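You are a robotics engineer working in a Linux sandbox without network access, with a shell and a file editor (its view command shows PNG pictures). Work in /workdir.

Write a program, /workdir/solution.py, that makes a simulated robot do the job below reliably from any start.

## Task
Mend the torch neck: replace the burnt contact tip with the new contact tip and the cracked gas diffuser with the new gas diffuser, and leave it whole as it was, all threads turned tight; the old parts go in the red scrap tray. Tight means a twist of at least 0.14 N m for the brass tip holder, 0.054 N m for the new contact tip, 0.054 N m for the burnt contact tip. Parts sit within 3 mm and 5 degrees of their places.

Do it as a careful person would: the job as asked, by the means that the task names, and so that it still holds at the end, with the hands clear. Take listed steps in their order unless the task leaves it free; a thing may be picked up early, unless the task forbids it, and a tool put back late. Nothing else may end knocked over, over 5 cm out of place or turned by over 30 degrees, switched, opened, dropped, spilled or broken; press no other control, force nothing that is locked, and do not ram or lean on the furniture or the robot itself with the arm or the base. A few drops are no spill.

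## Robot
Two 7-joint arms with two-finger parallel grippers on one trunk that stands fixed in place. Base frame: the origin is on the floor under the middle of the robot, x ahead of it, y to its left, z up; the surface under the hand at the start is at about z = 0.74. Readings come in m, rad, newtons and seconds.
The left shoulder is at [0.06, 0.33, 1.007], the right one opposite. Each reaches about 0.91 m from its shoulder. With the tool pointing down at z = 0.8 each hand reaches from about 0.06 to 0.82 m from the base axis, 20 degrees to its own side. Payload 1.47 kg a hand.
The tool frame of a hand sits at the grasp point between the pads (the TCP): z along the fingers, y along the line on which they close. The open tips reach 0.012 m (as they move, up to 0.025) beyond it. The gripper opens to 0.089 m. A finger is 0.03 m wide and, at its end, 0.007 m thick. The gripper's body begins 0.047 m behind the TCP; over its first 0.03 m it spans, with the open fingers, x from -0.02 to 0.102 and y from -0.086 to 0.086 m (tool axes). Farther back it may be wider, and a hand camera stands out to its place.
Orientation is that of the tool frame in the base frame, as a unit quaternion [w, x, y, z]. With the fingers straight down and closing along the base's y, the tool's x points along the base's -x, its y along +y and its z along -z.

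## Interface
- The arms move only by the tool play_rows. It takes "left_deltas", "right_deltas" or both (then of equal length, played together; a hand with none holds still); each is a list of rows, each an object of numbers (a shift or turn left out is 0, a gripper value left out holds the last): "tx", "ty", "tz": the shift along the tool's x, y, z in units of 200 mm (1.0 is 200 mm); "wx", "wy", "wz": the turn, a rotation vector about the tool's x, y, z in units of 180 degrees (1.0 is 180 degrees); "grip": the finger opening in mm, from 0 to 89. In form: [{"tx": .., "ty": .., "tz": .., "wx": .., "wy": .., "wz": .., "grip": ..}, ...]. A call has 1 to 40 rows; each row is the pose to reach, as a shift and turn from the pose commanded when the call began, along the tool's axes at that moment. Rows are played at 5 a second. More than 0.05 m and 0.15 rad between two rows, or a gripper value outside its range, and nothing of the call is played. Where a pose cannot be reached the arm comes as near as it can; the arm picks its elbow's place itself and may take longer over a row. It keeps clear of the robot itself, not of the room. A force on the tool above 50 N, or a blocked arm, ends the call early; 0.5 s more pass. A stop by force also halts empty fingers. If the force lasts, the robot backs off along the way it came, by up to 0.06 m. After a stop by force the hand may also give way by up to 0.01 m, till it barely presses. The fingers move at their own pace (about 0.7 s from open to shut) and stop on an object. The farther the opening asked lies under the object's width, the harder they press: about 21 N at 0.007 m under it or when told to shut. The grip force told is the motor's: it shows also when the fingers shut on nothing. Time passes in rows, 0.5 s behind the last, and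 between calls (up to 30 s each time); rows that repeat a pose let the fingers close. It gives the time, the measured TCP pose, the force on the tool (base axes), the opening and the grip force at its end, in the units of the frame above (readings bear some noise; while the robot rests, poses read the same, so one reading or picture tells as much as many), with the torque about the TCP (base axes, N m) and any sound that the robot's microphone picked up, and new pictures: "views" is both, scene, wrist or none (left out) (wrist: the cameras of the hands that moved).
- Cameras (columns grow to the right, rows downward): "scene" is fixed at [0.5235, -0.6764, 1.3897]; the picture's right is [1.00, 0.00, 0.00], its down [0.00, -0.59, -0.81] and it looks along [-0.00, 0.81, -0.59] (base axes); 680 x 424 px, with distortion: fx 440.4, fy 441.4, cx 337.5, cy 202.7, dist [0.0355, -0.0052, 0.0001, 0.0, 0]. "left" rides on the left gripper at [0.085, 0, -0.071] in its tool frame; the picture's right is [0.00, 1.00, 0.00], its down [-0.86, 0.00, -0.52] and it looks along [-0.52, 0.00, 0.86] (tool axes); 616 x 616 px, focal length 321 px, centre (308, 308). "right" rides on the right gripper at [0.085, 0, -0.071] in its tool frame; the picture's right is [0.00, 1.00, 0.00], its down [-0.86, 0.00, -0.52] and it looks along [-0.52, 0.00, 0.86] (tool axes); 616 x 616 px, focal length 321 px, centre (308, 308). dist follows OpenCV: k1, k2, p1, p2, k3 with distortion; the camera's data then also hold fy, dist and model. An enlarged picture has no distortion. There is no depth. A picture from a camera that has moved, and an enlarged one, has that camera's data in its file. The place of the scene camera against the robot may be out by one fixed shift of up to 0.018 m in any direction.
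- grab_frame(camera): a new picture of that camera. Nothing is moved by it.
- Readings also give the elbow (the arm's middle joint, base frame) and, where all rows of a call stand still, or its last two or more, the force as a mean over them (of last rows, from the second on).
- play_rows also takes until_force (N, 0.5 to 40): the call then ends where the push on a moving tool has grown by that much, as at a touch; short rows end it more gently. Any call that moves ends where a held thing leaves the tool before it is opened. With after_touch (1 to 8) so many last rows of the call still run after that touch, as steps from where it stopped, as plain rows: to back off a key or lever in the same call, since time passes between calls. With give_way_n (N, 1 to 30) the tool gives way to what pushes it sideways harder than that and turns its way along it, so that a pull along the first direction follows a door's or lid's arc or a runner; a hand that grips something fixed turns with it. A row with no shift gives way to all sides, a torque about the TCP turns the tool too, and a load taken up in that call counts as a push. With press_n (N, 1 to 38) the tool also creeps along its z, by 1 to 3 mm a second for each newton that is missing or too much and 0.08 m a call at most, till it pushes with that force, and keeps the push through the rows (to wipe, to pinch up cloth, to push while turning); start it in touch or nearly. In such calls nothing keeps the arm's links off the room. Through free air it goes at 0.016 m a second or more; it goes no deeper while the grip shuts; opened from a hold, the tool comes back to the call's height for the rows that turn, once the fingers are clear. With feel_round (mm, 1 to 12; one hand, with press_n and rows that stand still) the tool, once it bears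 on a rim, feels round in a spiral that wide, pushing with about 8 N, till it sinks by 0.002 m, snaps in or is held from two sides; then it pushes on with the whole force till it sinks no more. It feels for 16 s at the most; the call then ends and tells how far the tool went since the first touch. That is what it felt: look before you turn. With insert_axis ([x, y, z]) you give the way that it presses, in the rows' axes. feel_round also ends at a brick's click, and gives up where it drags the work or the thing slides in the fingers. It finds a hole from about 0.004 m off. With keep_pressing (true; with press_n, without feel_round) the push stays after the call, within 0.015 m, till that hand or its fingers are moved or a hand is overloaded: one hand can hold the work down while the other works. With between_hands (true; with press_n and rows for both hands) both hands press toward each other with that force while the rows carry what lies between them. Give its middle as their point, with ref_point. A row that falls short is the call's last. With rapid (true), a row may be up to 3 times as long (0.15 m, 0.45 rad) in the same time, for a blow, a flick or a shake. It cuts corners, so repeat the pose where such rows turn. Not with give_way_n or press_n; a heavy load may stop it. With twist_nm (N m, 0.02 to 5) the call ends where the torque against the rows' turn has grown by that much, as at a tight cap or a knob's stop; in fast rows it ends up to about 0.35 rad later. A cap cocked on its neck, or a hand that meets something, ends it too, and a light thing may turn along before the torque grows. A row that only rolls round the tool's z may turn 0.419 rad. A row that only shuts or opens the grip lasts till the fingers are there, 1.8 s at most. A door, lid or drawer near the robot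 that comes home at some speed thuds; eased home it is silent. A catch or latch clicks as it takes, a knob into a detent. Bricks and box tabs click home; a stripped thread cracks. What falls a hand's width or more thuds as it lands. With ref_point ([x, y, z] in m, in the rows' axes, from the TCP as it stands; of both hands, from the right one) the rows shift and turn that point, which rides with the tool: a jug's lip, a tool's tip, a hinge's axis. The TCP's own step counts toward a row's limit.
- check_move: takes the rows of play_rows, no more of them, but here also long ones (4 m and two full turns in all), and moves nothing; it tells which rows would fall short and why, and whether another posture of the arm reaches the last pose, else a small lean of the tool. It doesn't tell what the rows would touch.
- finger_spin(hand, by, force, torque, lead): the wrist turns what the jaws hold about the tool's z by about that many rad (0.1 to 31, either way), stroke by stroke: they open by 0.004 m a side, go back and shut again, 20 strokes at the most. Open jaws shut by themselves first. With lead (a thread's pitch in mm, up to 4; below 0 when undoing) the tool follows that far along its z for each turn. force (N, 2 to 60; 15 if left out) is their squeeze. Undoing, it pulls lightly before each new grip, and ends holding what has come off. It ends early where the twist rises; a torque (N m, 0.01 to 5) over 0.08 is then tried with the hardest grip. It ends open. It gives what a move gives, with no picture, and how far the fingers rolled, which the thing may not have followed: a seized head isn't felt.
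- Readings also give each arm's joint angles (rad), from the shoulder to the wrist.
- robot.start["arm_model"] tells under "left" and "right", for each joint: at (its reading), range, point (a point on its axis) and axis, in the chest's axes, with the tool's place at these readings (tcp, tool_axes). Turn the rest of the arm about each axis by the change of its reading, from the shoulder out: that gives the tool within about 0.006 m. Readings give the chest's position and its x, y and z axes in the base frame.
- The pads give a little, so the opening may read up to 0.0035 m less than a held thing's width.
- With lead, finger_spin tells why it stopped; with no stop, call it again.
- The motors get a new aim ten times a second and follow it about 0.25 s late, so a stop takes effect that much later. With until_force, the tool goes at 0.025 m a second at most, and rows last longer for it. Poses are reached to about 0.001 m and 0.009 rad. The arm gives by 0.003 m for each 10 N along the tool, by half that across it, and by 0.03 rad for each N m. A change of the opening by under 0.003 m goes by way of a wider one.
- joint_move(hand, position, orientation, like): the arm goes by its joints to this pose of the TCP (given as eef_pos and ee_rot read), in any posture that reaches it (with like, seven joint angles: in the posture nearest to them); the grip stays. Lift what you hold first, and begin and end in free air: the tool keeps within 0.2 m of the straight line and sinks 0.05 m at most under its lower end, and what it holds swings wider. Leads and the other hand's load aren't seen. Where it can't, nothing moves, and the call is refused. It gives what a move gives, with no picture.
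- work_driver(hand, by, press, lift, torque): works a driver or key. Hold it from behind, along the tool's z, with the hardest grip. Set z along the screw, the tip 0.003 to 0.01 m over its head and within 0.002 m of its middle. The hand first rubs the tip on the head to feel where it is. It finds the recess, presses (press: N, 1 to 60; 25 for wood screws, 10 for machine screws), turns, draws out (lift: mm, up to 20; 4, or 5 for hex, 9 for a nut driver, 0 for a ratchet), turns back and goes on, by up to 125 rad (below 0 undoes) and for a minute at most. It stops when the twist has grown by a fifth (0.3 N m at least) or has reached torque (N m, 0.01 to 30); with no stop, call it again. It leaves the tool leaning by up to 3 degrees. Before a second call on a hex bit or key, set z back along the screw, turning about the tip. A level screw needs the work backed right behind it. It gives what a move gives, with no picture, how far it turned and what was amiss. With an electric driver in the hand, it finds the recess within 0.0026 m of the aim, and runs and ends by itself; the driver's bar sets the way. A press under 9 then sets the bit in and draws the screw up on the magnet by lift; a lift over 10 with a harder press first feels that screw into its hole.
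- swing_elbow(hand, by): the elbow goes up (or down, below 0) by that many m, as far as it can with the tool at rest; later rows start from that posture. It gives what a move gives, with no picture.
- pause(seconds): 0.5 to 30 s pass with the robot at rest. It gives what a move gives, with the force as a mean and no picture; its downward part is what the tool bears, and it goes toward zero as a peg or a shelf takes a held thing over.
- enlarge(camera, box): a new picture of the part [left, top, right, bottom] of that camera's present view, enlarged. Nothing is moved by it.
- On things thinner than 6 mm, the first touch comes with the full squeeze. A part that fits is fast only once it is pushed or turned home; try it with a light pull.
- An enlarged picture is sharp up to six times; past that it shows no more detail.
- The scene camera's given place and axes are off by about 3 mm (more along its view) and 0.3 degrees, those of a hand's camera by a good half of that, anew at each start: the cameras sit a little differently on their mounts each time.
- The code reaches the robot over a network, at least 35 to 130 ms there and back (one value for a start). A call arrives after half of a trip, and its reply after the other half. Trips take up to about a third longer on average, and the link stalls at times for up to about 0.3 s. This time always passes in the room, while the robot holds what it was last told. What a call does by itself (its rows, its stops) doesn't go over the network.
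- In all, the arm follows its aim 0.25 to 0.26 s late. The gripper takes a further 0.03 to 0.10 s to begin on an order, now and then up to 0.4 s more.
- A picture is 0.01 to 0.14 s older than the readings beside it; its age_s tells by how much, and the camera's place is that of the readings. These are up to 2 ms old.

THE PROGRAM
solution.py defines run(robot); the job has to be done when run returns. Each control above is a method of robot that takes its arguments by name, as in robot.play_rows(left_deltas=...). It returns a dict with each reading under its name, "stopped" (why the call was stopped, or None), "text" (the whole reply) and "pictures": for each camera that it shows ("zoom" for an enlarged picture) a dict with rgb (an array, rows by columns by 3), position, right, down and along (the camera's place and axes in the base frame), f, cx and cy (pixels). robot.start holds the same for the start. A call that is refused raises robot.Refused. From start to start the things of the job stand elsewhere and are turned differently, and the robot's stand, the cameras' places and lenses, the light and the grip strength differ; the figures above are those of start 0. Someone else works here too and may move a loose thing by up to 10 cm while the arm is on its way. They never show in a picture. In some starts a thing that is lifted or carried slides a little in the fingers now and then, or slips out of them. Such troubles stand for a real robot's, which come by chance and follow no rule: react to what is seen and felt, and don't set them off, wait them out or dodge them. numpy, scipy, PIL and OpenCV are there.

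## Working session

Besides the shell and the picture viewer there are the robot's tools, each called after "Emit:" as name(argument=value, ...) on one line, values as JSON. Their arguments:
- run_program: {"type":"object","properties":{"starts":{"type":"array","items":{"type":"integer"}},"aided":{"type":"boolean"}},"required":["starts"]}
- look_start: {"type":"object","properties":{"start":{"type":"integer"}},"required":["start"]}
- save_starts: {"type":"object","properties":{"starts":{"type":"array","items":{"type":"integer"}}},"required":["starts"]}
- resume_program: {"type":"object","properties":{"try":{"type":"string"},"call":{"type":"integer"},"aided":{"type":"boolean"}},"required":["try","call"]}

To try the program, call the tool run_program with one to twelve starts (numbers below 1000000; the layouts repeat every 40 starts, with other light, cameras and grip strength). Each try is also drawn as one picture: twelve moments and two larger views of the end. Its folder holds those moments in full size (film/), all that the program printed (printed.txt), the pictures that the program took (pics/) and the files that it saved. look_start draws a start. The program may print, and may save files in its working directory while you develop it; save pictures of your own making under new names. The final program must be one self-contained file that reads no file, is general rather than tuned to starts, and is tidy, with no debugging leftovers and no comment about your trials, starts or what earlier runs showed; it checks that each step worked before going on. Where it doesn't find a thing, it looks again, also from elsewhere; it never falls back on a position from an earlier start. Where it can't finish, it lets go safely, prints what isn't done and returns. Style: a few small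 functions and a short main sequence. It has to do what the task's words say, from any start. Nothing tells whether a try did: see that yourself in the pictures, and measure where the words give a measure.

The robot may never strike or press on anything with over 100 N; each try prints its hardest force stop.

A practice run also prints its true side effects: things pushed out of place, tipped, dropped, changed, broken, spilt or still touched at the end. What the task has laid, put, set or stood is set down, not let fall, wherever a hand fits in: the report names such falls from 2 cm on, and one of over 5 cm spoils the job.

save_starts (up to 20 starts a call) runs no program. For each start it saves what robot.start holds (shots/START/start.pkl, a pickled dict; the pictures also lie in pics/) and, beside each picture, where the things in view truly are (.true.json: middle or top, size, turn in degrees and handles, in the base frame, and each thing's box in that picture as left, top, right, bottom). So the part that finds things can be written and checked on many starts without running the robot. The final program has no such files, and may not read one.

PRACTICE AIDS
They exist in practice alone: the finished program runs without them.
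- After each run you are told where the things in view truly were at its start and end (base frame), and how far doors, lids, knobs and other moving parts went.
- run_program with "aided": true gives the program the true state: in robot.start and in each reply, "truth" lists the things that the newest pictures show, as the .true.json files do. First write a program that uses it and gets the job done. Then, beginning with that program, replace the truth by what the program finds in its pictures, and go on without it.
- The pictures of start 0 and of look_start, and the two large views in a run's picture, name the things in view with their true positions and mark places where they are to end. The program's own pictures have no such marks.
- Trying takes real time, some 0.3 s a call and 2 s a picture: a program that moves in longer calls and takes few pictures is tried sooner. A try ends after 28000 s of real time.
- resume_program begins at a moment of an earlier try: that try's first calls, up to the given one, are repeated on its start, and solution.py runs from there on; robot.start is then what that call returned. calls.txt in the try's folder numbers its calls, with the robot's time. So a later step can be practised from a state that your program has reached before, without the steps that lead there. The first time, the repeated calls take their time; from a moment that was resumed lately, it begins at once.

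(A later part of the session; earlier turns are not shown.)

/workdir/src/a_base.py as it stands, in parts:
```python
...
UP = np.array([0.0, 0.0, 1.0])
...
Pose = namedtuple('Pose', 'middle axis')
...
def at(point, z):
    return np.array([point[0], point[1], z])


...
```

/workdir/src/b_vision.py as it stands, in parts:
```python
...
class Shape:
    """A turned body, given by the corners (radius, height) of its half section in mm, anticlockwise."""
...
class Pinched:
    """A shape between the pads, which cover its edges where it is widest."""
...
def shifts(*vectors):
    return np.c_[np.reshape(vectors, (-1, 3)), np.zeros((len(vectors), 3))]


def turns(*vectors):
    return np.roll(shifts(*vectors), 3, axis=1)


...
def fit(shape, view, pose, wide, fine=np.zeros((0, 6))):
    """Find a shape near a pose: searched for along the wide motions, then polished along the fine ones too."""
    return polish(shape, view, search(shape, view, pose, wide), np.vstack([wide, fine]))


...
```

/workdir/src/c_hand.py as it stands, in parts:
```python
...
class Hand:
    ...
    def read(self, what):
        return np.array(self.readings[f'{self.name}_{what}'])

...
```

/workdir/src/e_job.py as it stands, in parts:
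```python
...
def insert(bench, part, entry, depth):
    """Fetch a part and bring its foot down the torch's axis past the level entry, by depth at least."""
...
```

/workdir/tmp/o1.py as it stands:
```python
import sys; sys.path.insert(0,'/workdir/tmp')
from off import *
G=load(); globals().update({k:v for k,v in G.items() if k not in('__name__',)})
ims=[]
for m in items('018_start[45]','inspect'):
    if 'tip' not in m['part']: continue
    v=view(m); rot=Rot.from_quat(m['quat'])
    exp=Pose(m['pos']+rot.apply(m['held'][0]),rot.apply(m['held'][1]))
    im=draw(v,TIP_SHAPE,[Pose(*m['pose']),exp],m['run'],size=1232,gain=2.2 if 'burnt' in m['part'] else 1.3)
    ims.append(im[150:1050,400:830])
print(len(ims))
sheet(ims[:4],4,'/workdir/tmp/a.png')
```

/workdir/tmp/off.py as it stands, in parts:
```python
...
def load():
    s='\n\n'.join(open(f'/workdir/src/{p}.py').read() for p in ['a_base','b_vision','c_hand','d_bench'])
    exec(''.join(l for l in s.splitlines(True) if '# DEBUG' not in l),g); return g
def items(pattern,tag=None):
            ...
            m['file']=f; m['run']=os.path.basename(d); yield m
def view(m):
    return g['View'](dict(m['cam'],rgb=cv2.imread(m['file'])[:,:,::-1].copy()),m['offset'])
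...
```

View /workdir/tmp/a.png

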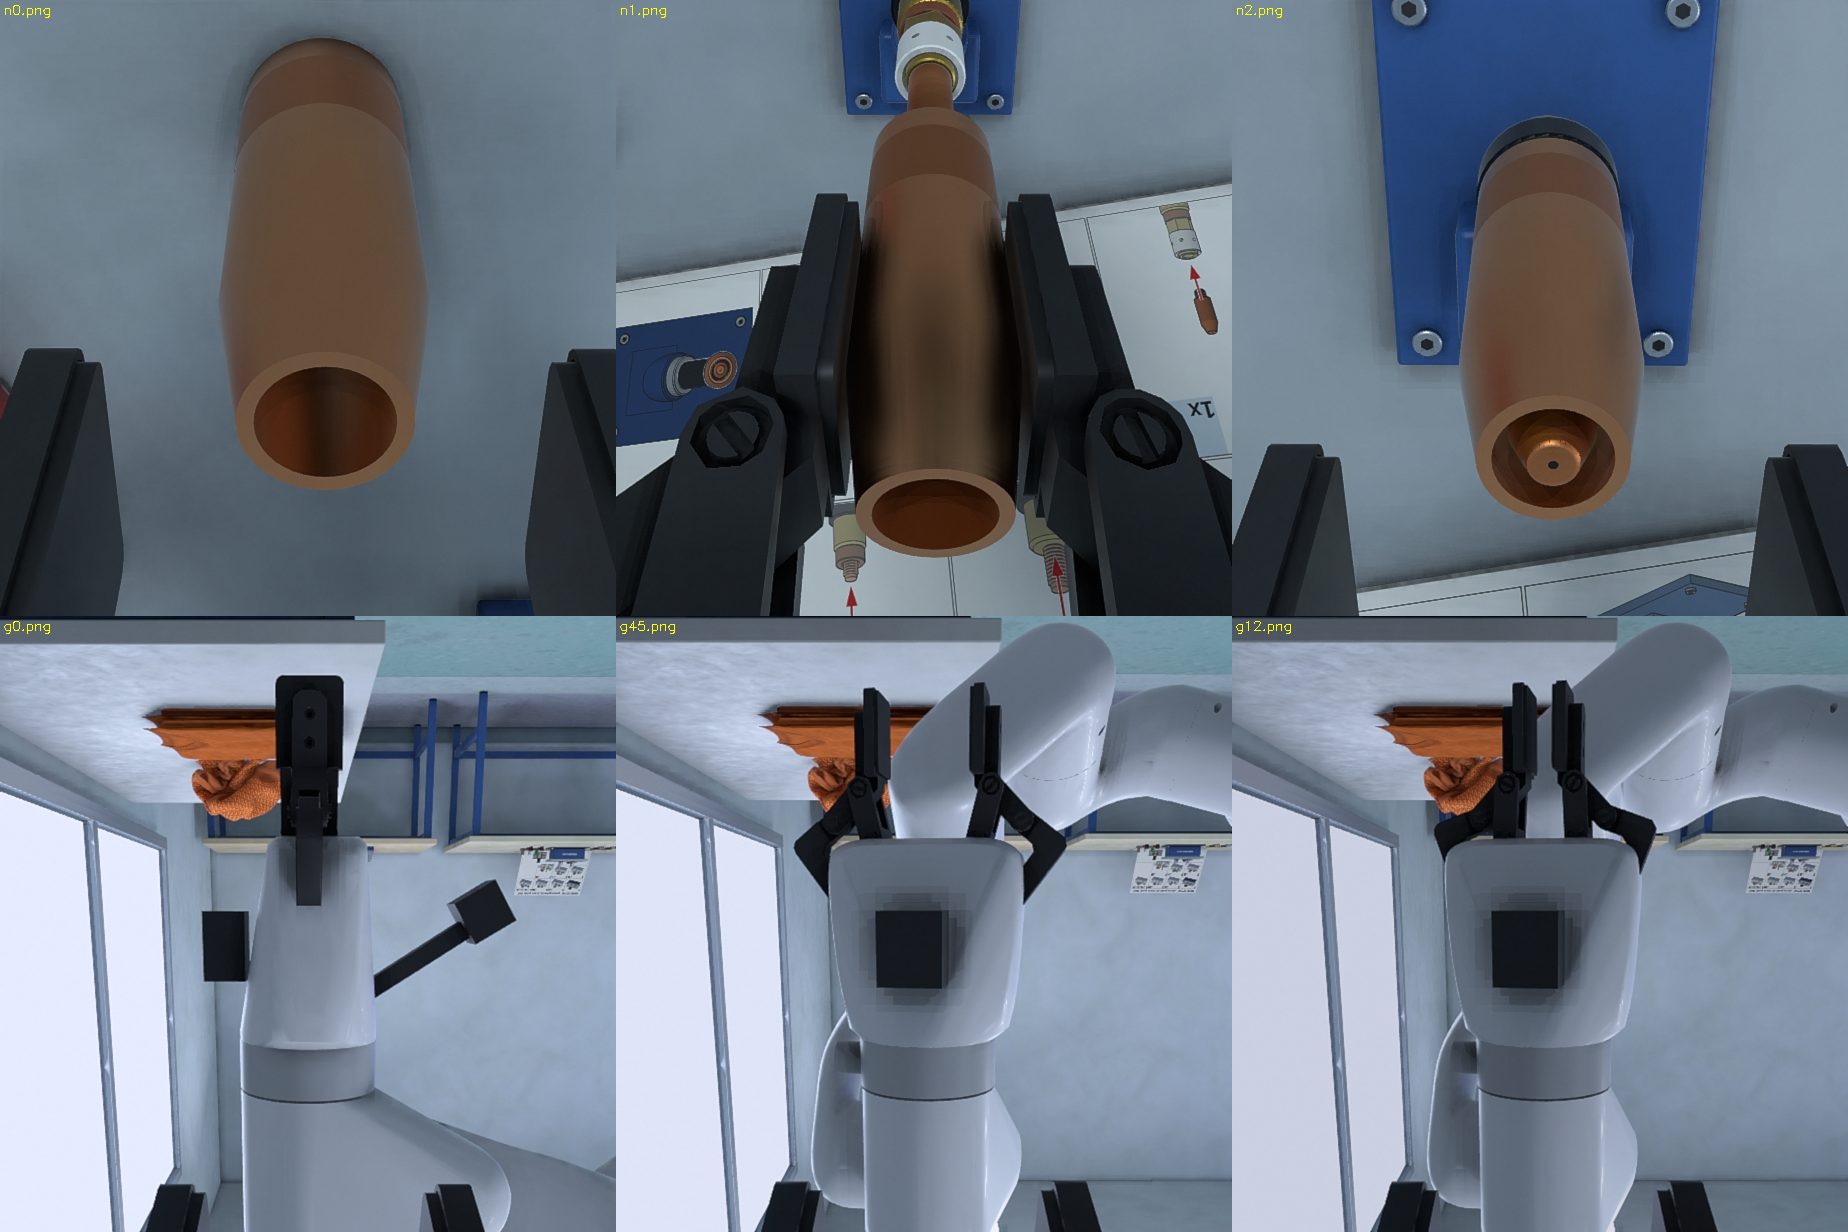

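```bash
cd /workdir && ls runs/018_start4 runs/018_start4/pics | head -40; ls runs/018_start4/pics | wc -l; grep "see#" runs/018_start4/log.txt | cut -c1-60 | head -8
```

```text
runs/018_start4:
calls.txt
film
film.png
fits.jpg
log.txt
meta.pkl
pics
printed.txt
solution.py

runs/018_start4/pics:
000_left.json
000_left.png
000_right.json
000_right.png
000_scene.json
000_scene.png
005_right.json
005_right.png
006_zoom.json
006_zoom.png
007_zoom.json
007_zoom.png
008_zoom.json
008_zoom.png
014_zoom.json
014_zoom.png
018_zoom.json
018_zoom.png
022_zoom.json
022_zoom.png
028_zoom.json
028_zoom.png
034_zoom.json
034_zoom.png
044_zoom.json
044_zoom.png
048_zoom.json
048_zoom.png
90
[   6.1]    see#5 torch nozzle r s=0.76 [ 0.5956 -0.1     0.
[   6.1]    see#6 examine new contact tip r s=0.67 [ 0.5127 
[   6.1]    see#7 examine new gas diffuser r s=0.77 [0.496  
[  16.5]    see#12 calib nozzle r s=0.74 [ 0.5945 -0.099   0
[  21.0]    see#15 calib nozzle r s=0.68 [ 0.5942 -0.1002  0
[  25.4]    see#18 calib nozzle r s=0.71 [ 0.5951 -0.1004  0
[  34.6]    see#23 calib nozzle l s=0.79 [ 0.5955 -0.0972  0
[  43.8]    see#28 on torch nozzle r s=0.72 [ 0.5949 -0.0997
```

```bash
cd /workdir && python - <<'P'
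s=open('tmp/off.py').read()
a=s.index("        pics={}");b=s.index("def view")
s=s[:a]+'''        files=sorted(glob.glob(d+'/pics/*_zoom.json')); keys=[]
        for f in files:
            j=json.load(open(f)); keys.append([j['f']/100,j['cx']/100,j['cy']/100,*(np.array(j['position'])*100)])
        keys=np.array(keys); used=0
        for m in pickle.load(open(d+'/meta.pkl','rb')):
            c=m['cam']; dist=np.abs(keys-[c['f']/100,c['cx']/100,c['cy']/100,*(np.array(c['position'])*100)]).sum(1)
            ok=[i for i in np.nonzero(dist<0.05)[0] if i>=used]
            if not ok: continue
            used=ok[0]
            if tag and m['tag'] not in tag: continue
            m['file']=files[used][:-5]+'.png'; m['run']=os.path.basename(d); yield m
'''+s[b:]
open('tmp/off.py','w').write(s)
P
python tmp/o1.py
```

```text
6
```

View /workdir/tmp/a.png

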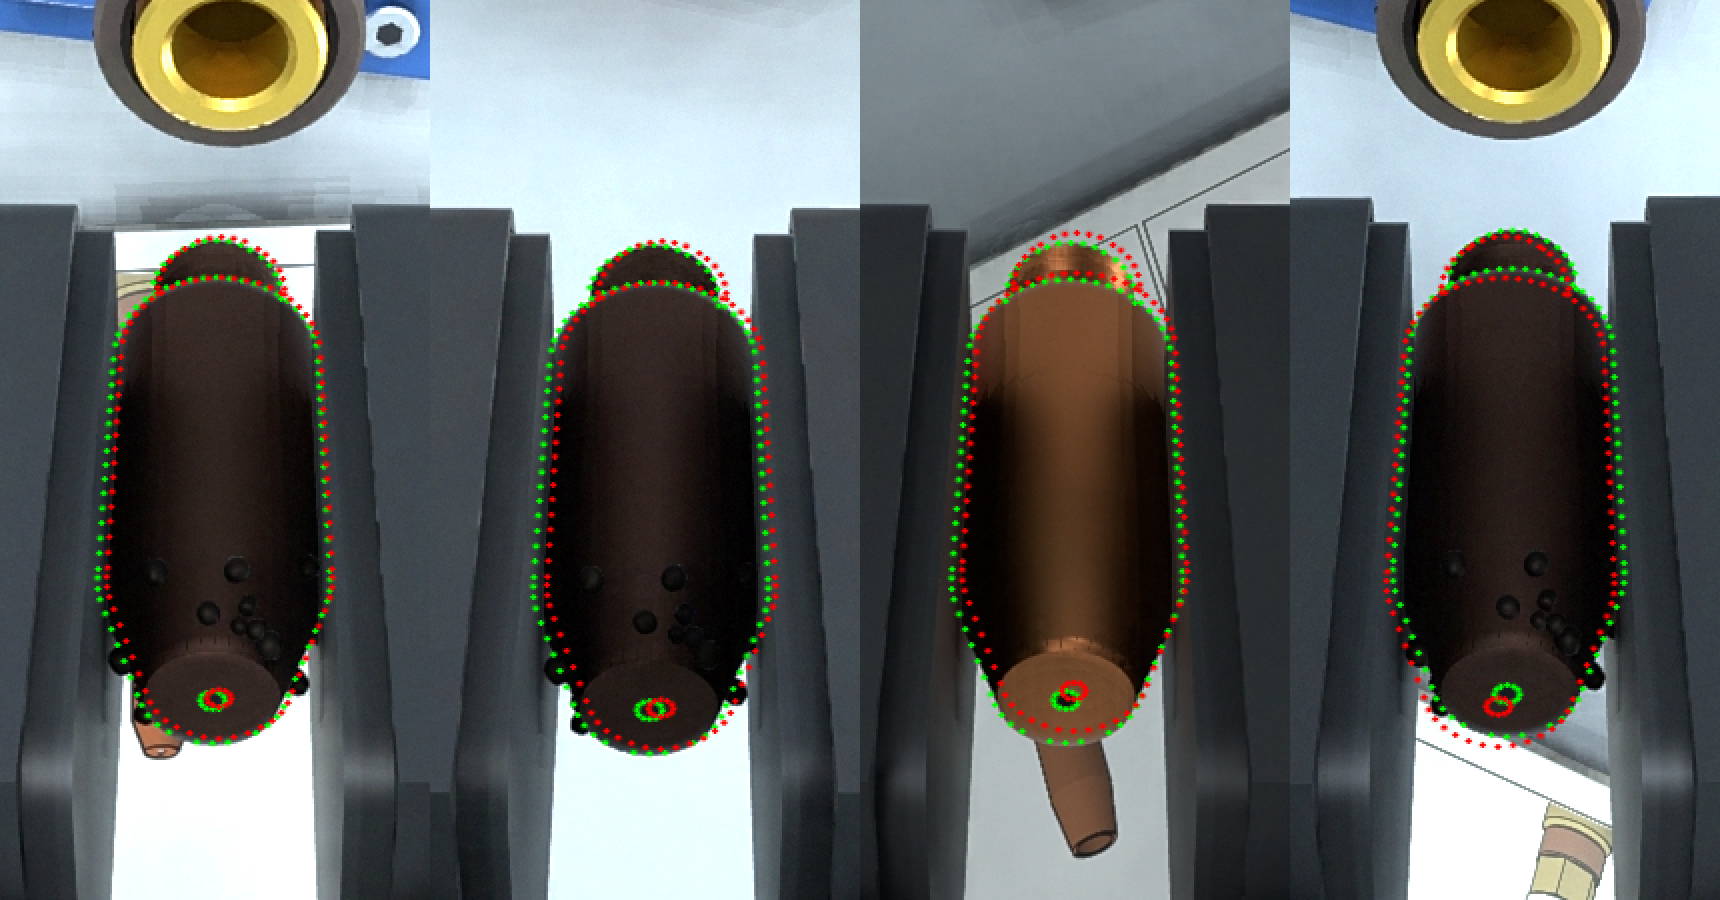

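```bash
cd /workdir && cat > tmp/o2.py <<'E'
import sys; sys.path.insert(0,'/workdir/tmp')
from off import *
G=load(); globals().update({k:v for k,v in G.items() if k not in('__name__',)})
np.set_printoptions(precision=2,suppress=True,linewidth=200)
data=[];tor=[]
for m in items('01[78]_start*',('inspect','on torch')):
    if 'tip' not in m['part'] or not m['true']: continue
    if m['tag']=='on torch':
        if m['support']>0.5: tor.append((m,view(m)))
        continue
    rot=Rot.from_quat(m['quat']); T=rot.inv().apply(np.array(m['true']['centre'])-m['pos'])
    if m['true']['tilt']>2 or abs(T[2]-0.0198)>0.0015 or m['run'] in('018_start7','018_start12'): continue
    data.append((m,view(m),rot,T))
print(len(data),len(tor))
def shape(R=5.9,t=3.9,sh=6.8,top=3.6,L=33.1,cz=25.4,ch=0.6,f=3.2):
    return Shape((0.6,0),(f,0),(t,1.2),(t,sh),(R-ch,sh),(R,sh+ch),(R,cz),(top,L-0.7),(top-0.7,L),(0.6,L))
for name,sh in [('now',shape()),('R6',shape(R=6)),('R6 t4',shape(R=6,t=4)),('R6.1 t4',shape(R=6.1,t=4)),('R6 t4 top3.7',shape(R=6,t=4,top=3.7)),('R6 t4 top3.5',shape(R=6,t=4,top=3.5)),('R6 t4 L33.5',shape(R=6,t=4,L=33.5,sh=7,cz=25.7)),('R6 t4 L33.8',shape(R=6,t=4,L=33.8,sh=7.2,cz=26))]:
    out={'new':[],'bur':[]}
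    for m,v,rot,T in data:
        x,y,z=rot.as_matrix().T
        pose=Pose(m['pos']+rot.apply(T*[1,0,1]),UP)
        wide=np.vstack([shifts(0.003*x,0.003*z,0.0007*y),turns(0.08*y)])
        p,s=fit(Pinched(sh,y),v,pose,wide)
        d=rot.inv().apply(p.middle-pose.middle)*1000
        out[m['part'][:3]].append([d[0],d[2],np.degrees(rot.inv().apply(p.axis)[0]),s])
    h=[]
    for m,v in tor:
        p,s=fit(sh,v,Pose(at(m['pose'][0],0.9035),UP),shifts(*np.diag([0.0003,0.0003,0.003]))); h.append([p.middle[2]*1000-903.5,s])
    print(f'{name:14s}',*[f'{k} {np.median(o,0)} sd {np.std(o,0)[:3]}' for k,o in out.items()],'torch',np.median(h,0))
E
python tmp/o2.py
```

```text
32 26
now            new [ 1.3  -1.58  1.47  0.79] sd [0.76 0.74 0.72] bur [ 1.54 -2.02  1.4   0.74] sd [0.33 0.32 0.37] torch [1.09 0.72]
R6             new [ 0.53 -0.89  1.09  0.79] sd [0.63 0.35 0.27] bur [ 0.94 -1.37  0.96  0.74] sd [0.3  0.44 0.32] torch [0.8  0.72]
R6 t4          new [ 0.69 -0.97  1.18  0.78] sd [0.74 0.73 0.73] bur [ 0.81 -1.31  1.12  0.73] sd [0.32 0.39 0.37] torch [0.79 0.72]
R6.1 t4        new [ 0.02 -0.29  0.7   0.78] sd [0.56 0.24 0.21] bur [ 0.39 -1.06  0.67  0.73] sd [0.38 0.46 0.35] torch [0.72 0.69]
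R6 t4 top3.7   new [ 0.51 -0.84  1.    0.78] sd [0.52 0.23 0.2 ] bur [ 0.65 -0.98  0.91  0.73] sd [0.32 0.42 0.36] torch [0.67 0.72]
R6 t4 top3.5   new [ 1.04 -1.48  1.52  0.77] sd [0.71 0.75 0.74] bur [ 1.18 -1.86  1.26  0.72] sd [0.37 0.37 0.39] torch [0.89 0.71]
R6 t4 L33.5    new [ 0.89 -1.08  1.82  0.78] sd [0.65 0.26 1.55] bur [ 0.86 -1.31  1.77  0.74] sd [0.36 0.35 0.36] torch [0.56 0.72]
R6 t4 L33.8    new [ 0.99 -1.03  2.37  0.78] sd [0.95 0.95 0.63] bur [ 0.85 -1.49  2.35  0.73] sd [0.4  0.32 0.37] torch [0.33 0.72]
```

```bash
cd /workdir && for s in 2 3 4 5 6 8 9 10 11 17; do grep -h -E "insert |felt round|pushed to|touched at" runs/018_start$s/log.txt | sed "s/^\[[ 0-9.]*\] *//; s/force.*//; s/new contact //; s/new gas //; s/insert //; s/in by//" | python -c "
import sys,re
print($s,' | '.join(re.sub(r'-?\d+\.\d+',lambda m:'%.1f'%float(m.group()),' '.join(l.split())).replace('touched at','T').replace(' mm,','') for l in sys.stdin))"; done; grep -h "feel_round" runs/018*/log.txt | sed 's/.*!!//' | cut -c1-330 | head; sed -n '/== fitting the new tip/,/insert new/p' runs/018_start17/log.txt | grep -v -E "pause|colour" | sed 's/np.float64//g; s/ Tz[-0-9.]*//; s/ F\[[^]]*\]//' | cut -c1-170 | head -32
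```

```text
2 T 0.8 | T 1.1 | T -0.3 | diffuser: [-0.3 -0.2 20.4] | tip: [0.0 0.1 1.8] | nozzle: [-0.1 0.1 69.8] | pushed to -0.9
3 T 0.7 | T 0.8 | T -0.2 | diffuser: [-0.3 0.0 0.8] | felt round: [-0.6 -0.4 19.8] | tip: [0.0 0.1 2.0] | nozzle: [ 0.1 -0.4 68.9] | pushed to -0.5
4 T 0.9 | T 0.5 | T -0.1 | diffuser: [ 0.4 -0.1 20.1 ] | tip: [ 0.1 -0.2 2.2] | nozzle: [-0.1 0.1 69.8] | pushed to -0.7
5 T 0.9 | T 1.4 | T -0.3 | diffuser: [-0.3 0.4 1.4] | felt round: [ 0.2 -0.3 20.2] | tip: [ 0.0 -0.8 1.9 ] | nozzle: [-0.6 0.2 -2.1] | felt round: [2.8 2.4 9.2] | T 7.7
6 T -1.4 | T 1.0 | T 0.0 | diffuser: [-0.1 0.5 0.0] | felt round: [ 0.6 -1.2 20.1] | tip: [-0.6 -0.1 1.8] | nozzle: [-0.4 -0.0 69.6] | pushed to -0.6
8 T 1.0 | T 2.9 | T -0.3 | diffuser: [ 0.2 0.2 20.3] | tip: [-0.5 -0.0 1.8] | T 1.3 | nozzle: [ 0.2 0.4 28.0] | felt round: [-1.1 1.4 76.4] | pushed to -0.9
9 T -0.6 | T 1.3 | T -0.6 | diffuser: [0.9 0.8 0.3] | felt round: [-0.1 -1.4 20.6] | T 0.1 | T -2.6 | tip: [-0.2 -0.9 1.9] | nozzle: [-1.0 -0.3 57.4] | felt round: [-0.3 -0.4 76.6] | pushed to 1.4
10 T 0.6 | T 1.5 | T -1.0 | T 0.3 | diffuser: [0.4 0.1 0.3] | felt round: [ 1.1 -0.9 20.2] | tip: [-0.4 -1.6 1.8 ] | nozzle: [-0.6 -1.1 66.8] | pushed to -0.3
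11 T 0.5 | T 0.4 | T -0.3 | diffuser: [-0.6 -0.0 0.8] | felt round: [-0.2 0.3 19.9] | tip: [-0.3 0.4 1.8] | nozzle: [-0.2 0.1 69.8] | pushed to -0.8
17 T 1.1 | T 1.3 | T -0.2 | diffuser: [-0.9 -0.7 0.3] | felt round: [-0.2 -0.8 19.9] | T -2.1 | T 0.4 | tip: [ 0.8 -0.2 1.6 ] | nozzle: [-0.2 0.9 65.4] | pushed to -2.3
 ['the left tool went since the first touch: [-0.0007, 0.001, -0.0196]', 'stopped in row 2 (left hand): it sank and bears again, or is held from two sides; the commanded pose is now the measured one']
 ['the left tool went since the first touch: [0.0, -0.0002, -0.0103]', 'stopped in row 2 (left hand): it sank and bears again, or is held from two sides; the commanded pose is now the measured one']
 ['the left tool went since the first touch: [-0.0008, 0.0001, -0.0196]', 'stopped in row 2 (left hand): it sank and bears again, or is held from two sides; the commanded pose is now the measured one']
 ['the left tool went since the first touch: [0.0001, 0.0, -0.019]', 'stopped in row 2 (left hand): it sank and bears again, or is held from two sides; the commanded pose is now the measured one']
 ['the right tool went since the first touch: [-0.0004, 0.0005, -0.019]', 'stopped in row 2 (right hand): it sank and bears again, or is held from two sides; the commanded pose is now the measured one']
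 ['the left tool went since the first touch: [-0.0035, -0.0012, -0.0076]', 'stopped in row 2 (left hand): it sank and bears again, or is held from two sides; the commanded pose is now the measured one']
 ['the left tool went since the first touch: [-0.0003, 0.001, -0.0194]', 'stopped in row 2 (left hand): it sank and bears again, or is held from two sides; the commanded pose is now the measured one']
 ['the left tool went since the first touch: [0.0013, -0.0009, -0.0485]', 'stopped in row 2 (left hand): it sank and bears again, or is held from two sides; the commanded pose is now the measured one']
 ['the left tool went since the first touch: [0.0011, 0.0025, -0.0202]', 'stopped in row 2 (left hand): it sank and bears again, or is held from two sides; the commanded pose is now the measured one']
 ['the left tool went since the first touch: [-0.0008, -0.0005, -0.0101]', 'stopped in row 2 (left hand): it sank and bears again, or is held from two sides; the commanded pose is now the measured one']
[ 372.3] == fitting the new tip
[ 373.5]       .182 l play_r 1  p[ 0.5454 -0.0499  0.9904] a[7.1 0.1] w49.4/0.1 j[ 0.4  0.5  0.3  1.3 -0.2  1.4 -2.3] 
[ 376.9]       .183 l play_r 14  p[0.3615 0.4306 1.0808] a[59.7  0.1] w49.4/0.0 j[-0.1 -0.6 -0.2  2.2 -0.1  1.5 -2.3] 
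[ 379.7]       .184 r play_r 10 {'grip': (25.8)} p[ 0.5936 -0.1202  0.9897] a[-89.4  -0. ] w26.1/0.1 j[ 0.2  0.4  0.2  1.5 -0.1  1.3 -1.2] 
[ 380.8]    tray [ 554. -242.] [111.  88.] 74
[ 380.8]    see#187 examine new contact tip r s=0.62 [ 0.5939 -0.1192  0.7459] ax [ 0.01 -1.    0.  ] TRUE [0.593, -0.119, 0.746] tilt 90
[ 380.8] pick new contact tip right [ 0.5939 -0.1227  0.7665] [-89.   0.]
[ 384.0]       .188 r play_r 8  p[ 0.5933 -0.1236  0.7915] a[-89.4   0. ] w26.1/0.0 j[ 0.2  0.6  0.2  1.8 -0.2  0.8 -1.1] 
[ 385.1]    see#190 examine new contact tip r s=0.61 [ 0.5934 -0.1192  0.746 ] ax [ 0.01 -1.    0.  ] TRUE [0.593, -0.119, 0.746] tilt 90
[ 386.4]       .191 r play_r 1  p[ 0.5927 -0.1217  0.7842] a[-89.4   0. ] w26.1/0.1 j[ 0.2  0.6  0.2  1.8 -0.2  0.8 -1.1] 
[ 387.6]       .192 r play_r 3 {'until_force': 3} p[ 0.5932 -0.1215  0.7707] a[-89.4   0. ] w26.1/0.0 j[ 0.2  0.6  0.2  1.8 -0.2  0.7 -1.1] 
[ 388.4]       .193 r play_r 1  p[ 0.5938 -0.1224  0.7659] a[-89.4   0. ] w26.1/0.0 j[ 0.2  0.6  0.2  1.8 -0.2  0.7 -1.1] 
[ 389.5]       .194 r play_r 1 {'grip': 0} p[ 0.5939 -0.1224  0.766 ] a[-89.4   0. ] w11.8/21.6 j[ 0.2  0.6  0.2  1.8 -0.2  0.7 -1.1] 
[ 391.0]       .195 r play_r 4  p[ 0.5927 -0.123   0.7971] a[-89.4   0. ] w11.8/21.9 j[ 0.2  0.6  0.2  1.8 -0.2  0.8 -1.1] 
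[ 393.3]       .196 r play_r 8  p[ 0.5928 -0.1225  0.9906] a[-89.4  -0. ] w11.8/22.4 j[ 0.2  0.3  0.3  1.5 -0.1  1.3 -1.2] 
[ 396.6]       .197 r play_r 13  p[ 0.3825 -0.13    0.9883] a[-180.1   -0. ] w11.8/21.5 j[ 0.2 -0.3  0.3  2.3  0.1  1.2  0.5] 
[ 397.7] SLID new contact tip by [-2.   0.2  4.4] 0.0 deg
[ 397.7]    see#199 inspect new contact tip r s=0.63 u=0.50 tool [ 1.2  0.2 24.5] ax [-1.     0.    -0.025] exp [ 3.2 -0.  20. ] TRUE [ 3.8 -0.1 22.5] tilt 91
[ 397.7]    tray [ 514. -241.] [122.  36.] 90
[ 397.7] put new contact tip right [ 0.384  -0.1301  0.7703] [-180.   -1.]
[ 400.9]       .201 r play_r 8  p[ 0.3842 -0.1295  0.801 ] a[-180.    -1.4] w11.8/21.6 j[ 0.2  0.   0.4  2.6 -0.   0.5  0.6] 
[ 402.7]       .202 r play_r 6 {'until_force': 4} p[ 0.384  -0.1284  0.7736] a[-180.    -1.4] w11.8/21.5 j[ 0.2  0.1  0.4  2.6 -0.1  0.4  0.7] 
[ 405.0]       .203 r play_r 16 {'until_force': 2} p[ 0.3842 -0.129   0.7682] a[-180.    -1.4] w11.8/22.1 j[ 0.2  0.1  0.3  2.6 -0.1  0.4  0.7] !! ["stopped in row 8 (rig
[ 406.1]    touched at -2.1 mm, force [0.3 0.1 0.8]
[ 407.1]       .205 r play_r 1 {'grip': 23.8} p[ 0.3842 -0.129   0.7682] a[-180.    -1.4] w24.0/0.1 j[ 0.2  0.1  0.3  2.6 -0.1  0.4  0.7] 
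[ 409.3]       .206 r play_r 4  p[ 0.3844 -0.1316  0.7936] a[-180.    -1.4] w24.0/0.1 j[ 0.2  0.   0.4  2.6 -0.1  0.5  0.6] 
[ 412.3]       .207 r play_r 8  p[ 0.3831 -0.1316  0.99  ] a[-180.    -1.4] w24.0/0.0 j[ 0.2 -0.4  0.3  2.3  0.1  1.1  0.5] 
[ 416.3]       .208 r play_r 17  p[ 0.36   -0.4294  1.0795] a[-60.3  -0.2] w24.0/0.1 j[ 0.4 -0.7 -0.5  2.2 -0.3  1.5 -2.1] 
[ 421.9]       .209 l play_r 22 {'grip': (25.8)} p[ 0.3704 -0.0836  0.9973] a[170.  -52.9] w25.8/0.0 j[-0.4 -1.   1.4  2.4  0.6  0.4  0.6] 
[ 424.0]       .210 l play_r 3 {'grip': (25.8)} p[ 0.3715 -0.1277  0.9908] a[180.1 -58.2] w25.8/0.1 j[-0.6 -0.8  1.6  2.2 -0.3  0.5  1.4] 
[ 425.1]    tray [ 551. -247.] [118.  89.] 74
[ 425.1]    see#213 examine new contact tip l s=0.59 [ 0.3891 -0.1299  0.7458] ax [-1.   -0.01  0.  ] TRUE [0.389, -0.129, 0.746] tilt 90
```

```bash
cd /workdir && cat tmp/build.sh && wc -l src/* && cat src/a_base.py src/b_vision.py
```

```text
#!/bin/bash
cd /workdir
python - "$@" <<'P'
import sys
parts=['a_base','b_vision','c_hand','d_bench','e_job']
s='\n\n'.join(open(f'src/{p}.py').read() for p in parts)
if 'final' in sys.argv:
    s=''.join(l for l in s.splitlines(True) if '# DEBUG' not in l)
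else:
    s+='\n\n'+open('src/z_debug.py').read()
    for a in sys.argv[1:]: s+='\n\n'+open(a).read()
open('solution.py','w').write(s); compile(s,'solution.py','exec'); print(len(s.splitlines()),'lines')
P
   57 src/a_base.py
  183 src/b_vision.py
  205 src/c_hand.py
  231 src/d_bench.py
  387 src/e_job.py
   45 src/z_debug.py
 1108 total
"""Mends the torch neck: swaps the contact tip and the gas diffuser and tightens every thread."""
from collections import namedtuple
from functools import cached_property
from itertools import product

import cv2
import numpy as np
from scipy import ndimage
from scipy.spatial.transform import Rotation as Rot

UP = np.array([0.0, 0.0, 1.0])
DOWN = Rot.from_quat([0, 1, 0, 0])
TABLE = 0.74
BLOCK_TOP, TRAY_RIM = TABLE + 0.011, TABLE + 0.025
HEXAGON, HOLDER_TOP, TORCH_TOP = TABLE + 0.124, TABLE + 0.154, TABLE + 0.18
TRAVEL_Z = TORCH_TOP + 0.07
TRAY_SIZE = np.array([0.118, 0.088])
THREAD_PITCH = 1.25
FINGERTIP = 0.025
FINGER_ROW = 358
CELL = 0.002
SUPPORT, HELD_SUPPORT, SEATED_SUPPORT = 0.36, 0.3, 0.3

Pose = namedtuple('Pose', 'middle axis')


class Stuck(Exception):
    """A step cannot be finished."""


class Retry(Exception):
    """Something went amiss that a fresh look and another go may mend."""


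def orient(yaw, pitch=0.0):
    """Tool orientation: turned by yaw about the vertical, leaning by pitch toward its camera (degrees)."""
    return Rot.from_euler('ZY', [yaw, -pitch], degrees=True) * DOWN


def at(point, z):
    return np.array([point[0], point[1], z])


def apart(a, b):
    return float(np.hypot(a[0] - b[0], a[1] - b[1]))


def unit(vectors):
    return vectors / np.maximum(np.linalg.norm(vectors, axis=-1, keepdims=True), 1e-12)


def heading(degrees):
    return np.array([np.cos(np.radians(degrees)), np.sin(np.radians(degrees)), 0.0])


def lies(pose):
    return abs(pose.axis[2]) < 0.5
class View:
    """A picture with the place and axes of its camera; offset is the mount's error in the camera's axes."""

    def __init__(self, picture, offset=np.zeros(3)):
        self.rgb, self.f = picture['rgb'], picture['f']
        self.centre = np.array([picture['cx'], picture['cy']]) - 0.5
        self.axes = np.array([picture['right'], picture['down'], picture['along']]).T
        self.pos = picture['position'] + self.axes @ offset
        self.widened = {}

    def pixel(self, points):
        local = (np.asarray(points) - self.pos) @ self.axes
        return self.centre + self.f * local[..., :2] / np.maximum(local[..., 2:], 1e-3)

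    def ground(self, pixels, z):
        """Where the rays through these pixels meet the level z."""
        flat = (np.asarray(pixels, float) - self.centre) / self.f
        rays = np.concatenate([flat, np.ones_like(flat[..., :1])], -1) @ self.axes.T
        return self.pos + rays * (z - self.pos[2]) / np.minimum(rays[..., 2:], -1e-3)

    def inside(self, pixels, margin=2):
        return np.all((pixels > margin) & (pixels < np.array(self.rgb.shape[1::-1]) - 1 - margin), axis=-1)

    @cached_property
    def smooth(self):
        return cv2.GaussianBlur(np.sqrt(self.rgb.astype(np.float32) + 4), (0, 0), 1.1)

    def sample(self, pixels):
        return cv2.remap(self.smooth, pixels.astype(np.float32), None, cv2.INTER_CUBIC, borderMode=cv2.BORDER_REPLICATE)

    @cached_property
    def ridges(self):
        """For eight directions, how clearly each pixel lies on an edge that faces that way (0 to 1)."""
        gx, gy = cv2.Sobel(self.smooth, -1, 1, 0), cv2.Sobel(self.smooth, -1, 0, 1)
        xx, xy, yy = (gx * gx).sum(2), (gx * gy).sum(2), (gy * gy).sum(2)
        maps = []
        for angle in np.arange(8) * 22.5:
            c, s, _ = heading(angle).tolist()
            across = np.sqrt(np.abs(c * c * xx + 2 * c * s * xy + s * s * yy))
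            along = np.sqrt(np.abs(xx + yy - across ** 2))
            line = cv2.line(np.zeros((5, 5), np.uint8), (round(2 - 2 * c), round(2 - 2 * s)),
                            (round(2 + 2 * c), round(2 + 2 * s)), 1)
            clear = np.maximum(across - 1.2 * along - 0.5, 0) / (across + 0.7)
            maps.append(clear * (across >= cv2.dilate(across, line)))
        return maps

    def edge_score(self, pixels, normals, slack):
        """How well these pixels lie on edges with these normals, give or take slack pixels."""
        if slack not in self.widened:
            box = np.ones((2 * slack + 1,) * 2, np.uint8)
            self.widened[slack] = np.array([np.pad(cv2.blur(cv2.dilate(m, box), (slack | 1,) * 2), 1) for m in self.ridges])
        maps = self.widened[slack]
        way = np.round(np.arctan2(normals[:, 1], normals[:, 0]) * 8 / np.pi).astype(int) % 8
        u, v = (np.clip(pixels[..., i] + 1.5, 0, maps.shape[2 - i] - 1).astype(np.int32) for i in (0, 1))
        return maps[way, v, u].mean(-1)


class Shape:
    """A turned body, given by the corners (radius, height) of its half section in mm, anticlockwise."""

    def __init__(self, *corners):
        corners = np.array(corners, float)
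        self.radius, self.length = corners.max(0) / 1000
        self.section = np.zeros((int(self.length * 2e4) + 3, int(self.radius * 2e4) + 3), np.uint8)
        cv2.fillPoly(self.section, [np.round(corners * 20 + [0, 1]).astype(np.int32)], 1)
        self.section = cv2.erode(self.section, np.ones((5, 5), np.uint8), borderValue=0)
        self.corners = corners / 1000 - [0, self.length / 2]
        self.faces = unit(np.roll(self.corners, -1, 0) - self.corners)[:, ::-1] * [1, -1]

    def hides(self, points, eye):
        steps = np.r_[0.0003, 0.0006, np.arange(0.001, self.length + self.radius, 0.0007)]
        rays = points[:, None] + unit(eye - points)[:, None] * steps[:, None]
        rows = np.clip((rays[..., 2] + self.length / 2) * 2e4 + 1, 0, self.section.shape[0] - 1).astype(int)
        columns = np.minimum(np.hypot(rays[..., 0], rays[..., 1]) * 2e4, self.section.shape[1] - 1).astype(int)
        return self.section[rows, columns].any(1)

    def edges(self, pose, eye):
        """Points along the outline and the sharp rims as seen from eye, and their directions."""
        toward = eye - pose.middle
        front = unit(toward - (toward @ pose.axis) * pose.axis + 1e-9)
        frame = np.array([front, np.cross(pose.axis, front), pose.axis])
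        eye, spacing, points, ways = frame @ toward, self.radius / 8, [], []
        for i, (r, z) in enumerate(self.corners):
            before, after = self.faces[i - 1], self.faces[i]
            turn = np.linspace(0, 2 * np.pi, max(12, int(2 * np.pi * r / spacing)), endpoint=False)
            c, s = np.cos(turn), np.sin(turn)
            facing = [n[0] * (eye[0] * c - r) + n[1] * (eye[2] - z) > 0 for n in (before, after)]
            edge = (facing[0] != facing[1]) | (facing[0] & (before @ after < 0.3))
            points.append(np.c_[r * c, r * s, z + 0 * c][edge])
            ways.append(np.c_[-s, c, 0 * c][edge])
            run = self.corners[(i + 1) % len(self.corners)] - (r, z)
            grazing = (r - after[1] / max(after[0], 1e-6) * (eye[2] - z)) / eye[0]
            count = int(np.linalg.norm(run) / spacing * unit(eye)[0])
            for side in (-1, 1) if after[0] > 0.5 and abs(grazing) < 1 and count else ():
                outward = np.array([[grazing, side * np.sqrt(1 - grazing ** 2), 0], UP])
                points.append(((r, z) + np.outer(np.arange(count) + 0.5, run / count)) @ outward)
                ways.append(np.tile(unit(run) @ outward, (count, 1)))
        points, ways = np.vstack(points), np.vstack(ways)
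        shown = ~self.hides(points, eye)
        return pose.middle + points[shown] @ frame, ways[shown] @ frame


class Pinched:
    """A shape between the pads, which cover its edges where it is widest."""

    def __init__(self, shape, across):
        self.shape, self.across = shape, across

    def edges(self, pose, eye):
        points, ways = self.shape.edges(pose, eye)
        free = np.abs((points - pose.middle) @ self.across) < self.shape.radius - 0.0007
        return points[free], ways[free]


def shifts(*vectors):
    return np.c_[np.reshape(vectors, (-1, 3)), np.zeros((len(vectors), 3))]


def turns(*vectors):
    return np.roll(shifts(*vectors), 3, axis=1)


def moved(pose, motion):
    return Pose(pose.middle + motion[:3], Rot.from_rotvec(motion[3:]).apply(pose.axis))


def outline(shape, view, pose, motions):
    """The shape's edge pixels, their normals, and how each pixel goes with each of the motions."""
    points, ways = shape.edges(pose, view.pos)
    pixels = view.pixel(points)
    normals = unit(view.pixel(points + 1e-4 * ways) - pixels)[:, ::-1] * [1, -1]
    nudges = motions[:, None, :3] + np.cross(motions[:, None, 3:], points - pose.middle)
    return pixels, normals, (view.pixel(points + 0.01 * nudges) - pixels) / 0.01


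def search(shape, view, pose, motions):
    """The pose, within the span of the motions, whose outline lies best on the picture's edges."""
    window, gone = np.inf, np.zeros(len(motions))
    while window > 3:
        pixels, normals, flow = outline(shape, view, pose, motions)
        _, spans, ways = np.linalg.svd((flow * normals).sum(2).T / np.sqrt(len(pixels)), full_matrices=False)
        reach = np.minimum(1.3 * spans, window)
        slack = next(s for s in (1, 2, 4, 8, 16, 32, 64) if np.prod(2 * (reach // s) + 1) < 6000)
        grid = np.array(list(product(*(np.arange(-(r // slack), r // slack + 1) for r in reach))))
        grid = grid * slack / spans @ ways
        grid = grid[np.abs(grid + gone).max(1) < 1.1]
        every = slice(None, None, 1 + len(pixels) // 150)
        tried = pixels[every].astype(np.float32) + np.tensordot(grid.astype(np.float32), flow[:, every].astype(np.float32), 1)
        best = grid[np.argmax(view.edge_score(tried, normals[every], slack) - 0.01 * ((grid + gone) ** 2).sum(1))]
        pose, gone, window = moved(pose, best @ motions), gone + best, min(3 * slack, window / 2)
    return pose


def polish(shape, view, pose, motions):
    """Pull the outline onto the nearest edges; returns the pose and how well it is borne out (0 to 1)."""
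    gone = np.zeros(len(motions))
    for reach in (5, 4, 3, 2.5, 2.5):
        pixels, normals, flow = outline(shape, view, pose, motions)
        steps = np.arange(-reach - 0.5, reach + 0.6, 0.25)
        colours = view.sample(pixels[:, None] + steps[:, None] * normals[:, None])
        slopes = np.linalg.norm(colours[:, 4:] - colours[:, :-4], axis=2)
        peak = slopes.argmax(1)
        found = (peak > 0) & (peak < slopes.shape[1] - 1) & view.inside(pixels)
        weights = found * slopes.max(1) ** 2 / (slopes.max(1) ** 2 + 0.04)
        effect, misses = (flow * normals).sum(2).T, steps[peak + 2]
        change = np.zeros(len(motions))
        for _ in range(6):
            trust = 0.3 * weights / (1 + ((misses - effect @ change) / (reach / 4)) ** 2)
            change = np.linalg.solve(effect.T * trust @ effect + np.eye(len(motions)), effect.T * trust @ misses - gone)
        pose, gone = moved(pose, change @ motions), gone + change
    pixels, normals, _ = outline(shape, view, pose, motions)
    return pose, float(view.edge_score(pixels, normals, 2))


def fit(shape, view, pose, wide, fine=np.zeros((0, 6))):
    """Find a shape near a pose: searched for along the wide motions, then polished along the fine ones too."""
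    return polish(shape, view, search(shape, view, pose, wide), np.vstack([wide, fine]))


NOZZLE_SHAPE = Shape((10.6, 0), (13.45, 0), (13.45, 59.5), (9.95, 80.8), (7.9, 80.8), (10.6, 59.5))
DIFFUSER_SHAPE = Shape((8.1, 0), (9.3, 0), (10, 0.7), (10, 17.6), (9.3, 18.3), (8.1, 18.3), (7.2, 17.4), (7.2, 0.9))
TIP_SHAPE = Shape((0.6, 0), (3.2, 0), (3.9, 1.2), (3.9, 6.8), (5.3, 6.8), (5.9, 7.4), (5.9, 25.4), (3.6, 32.4),
                  (2.9, 33.1), (0.6, 33.1))
```

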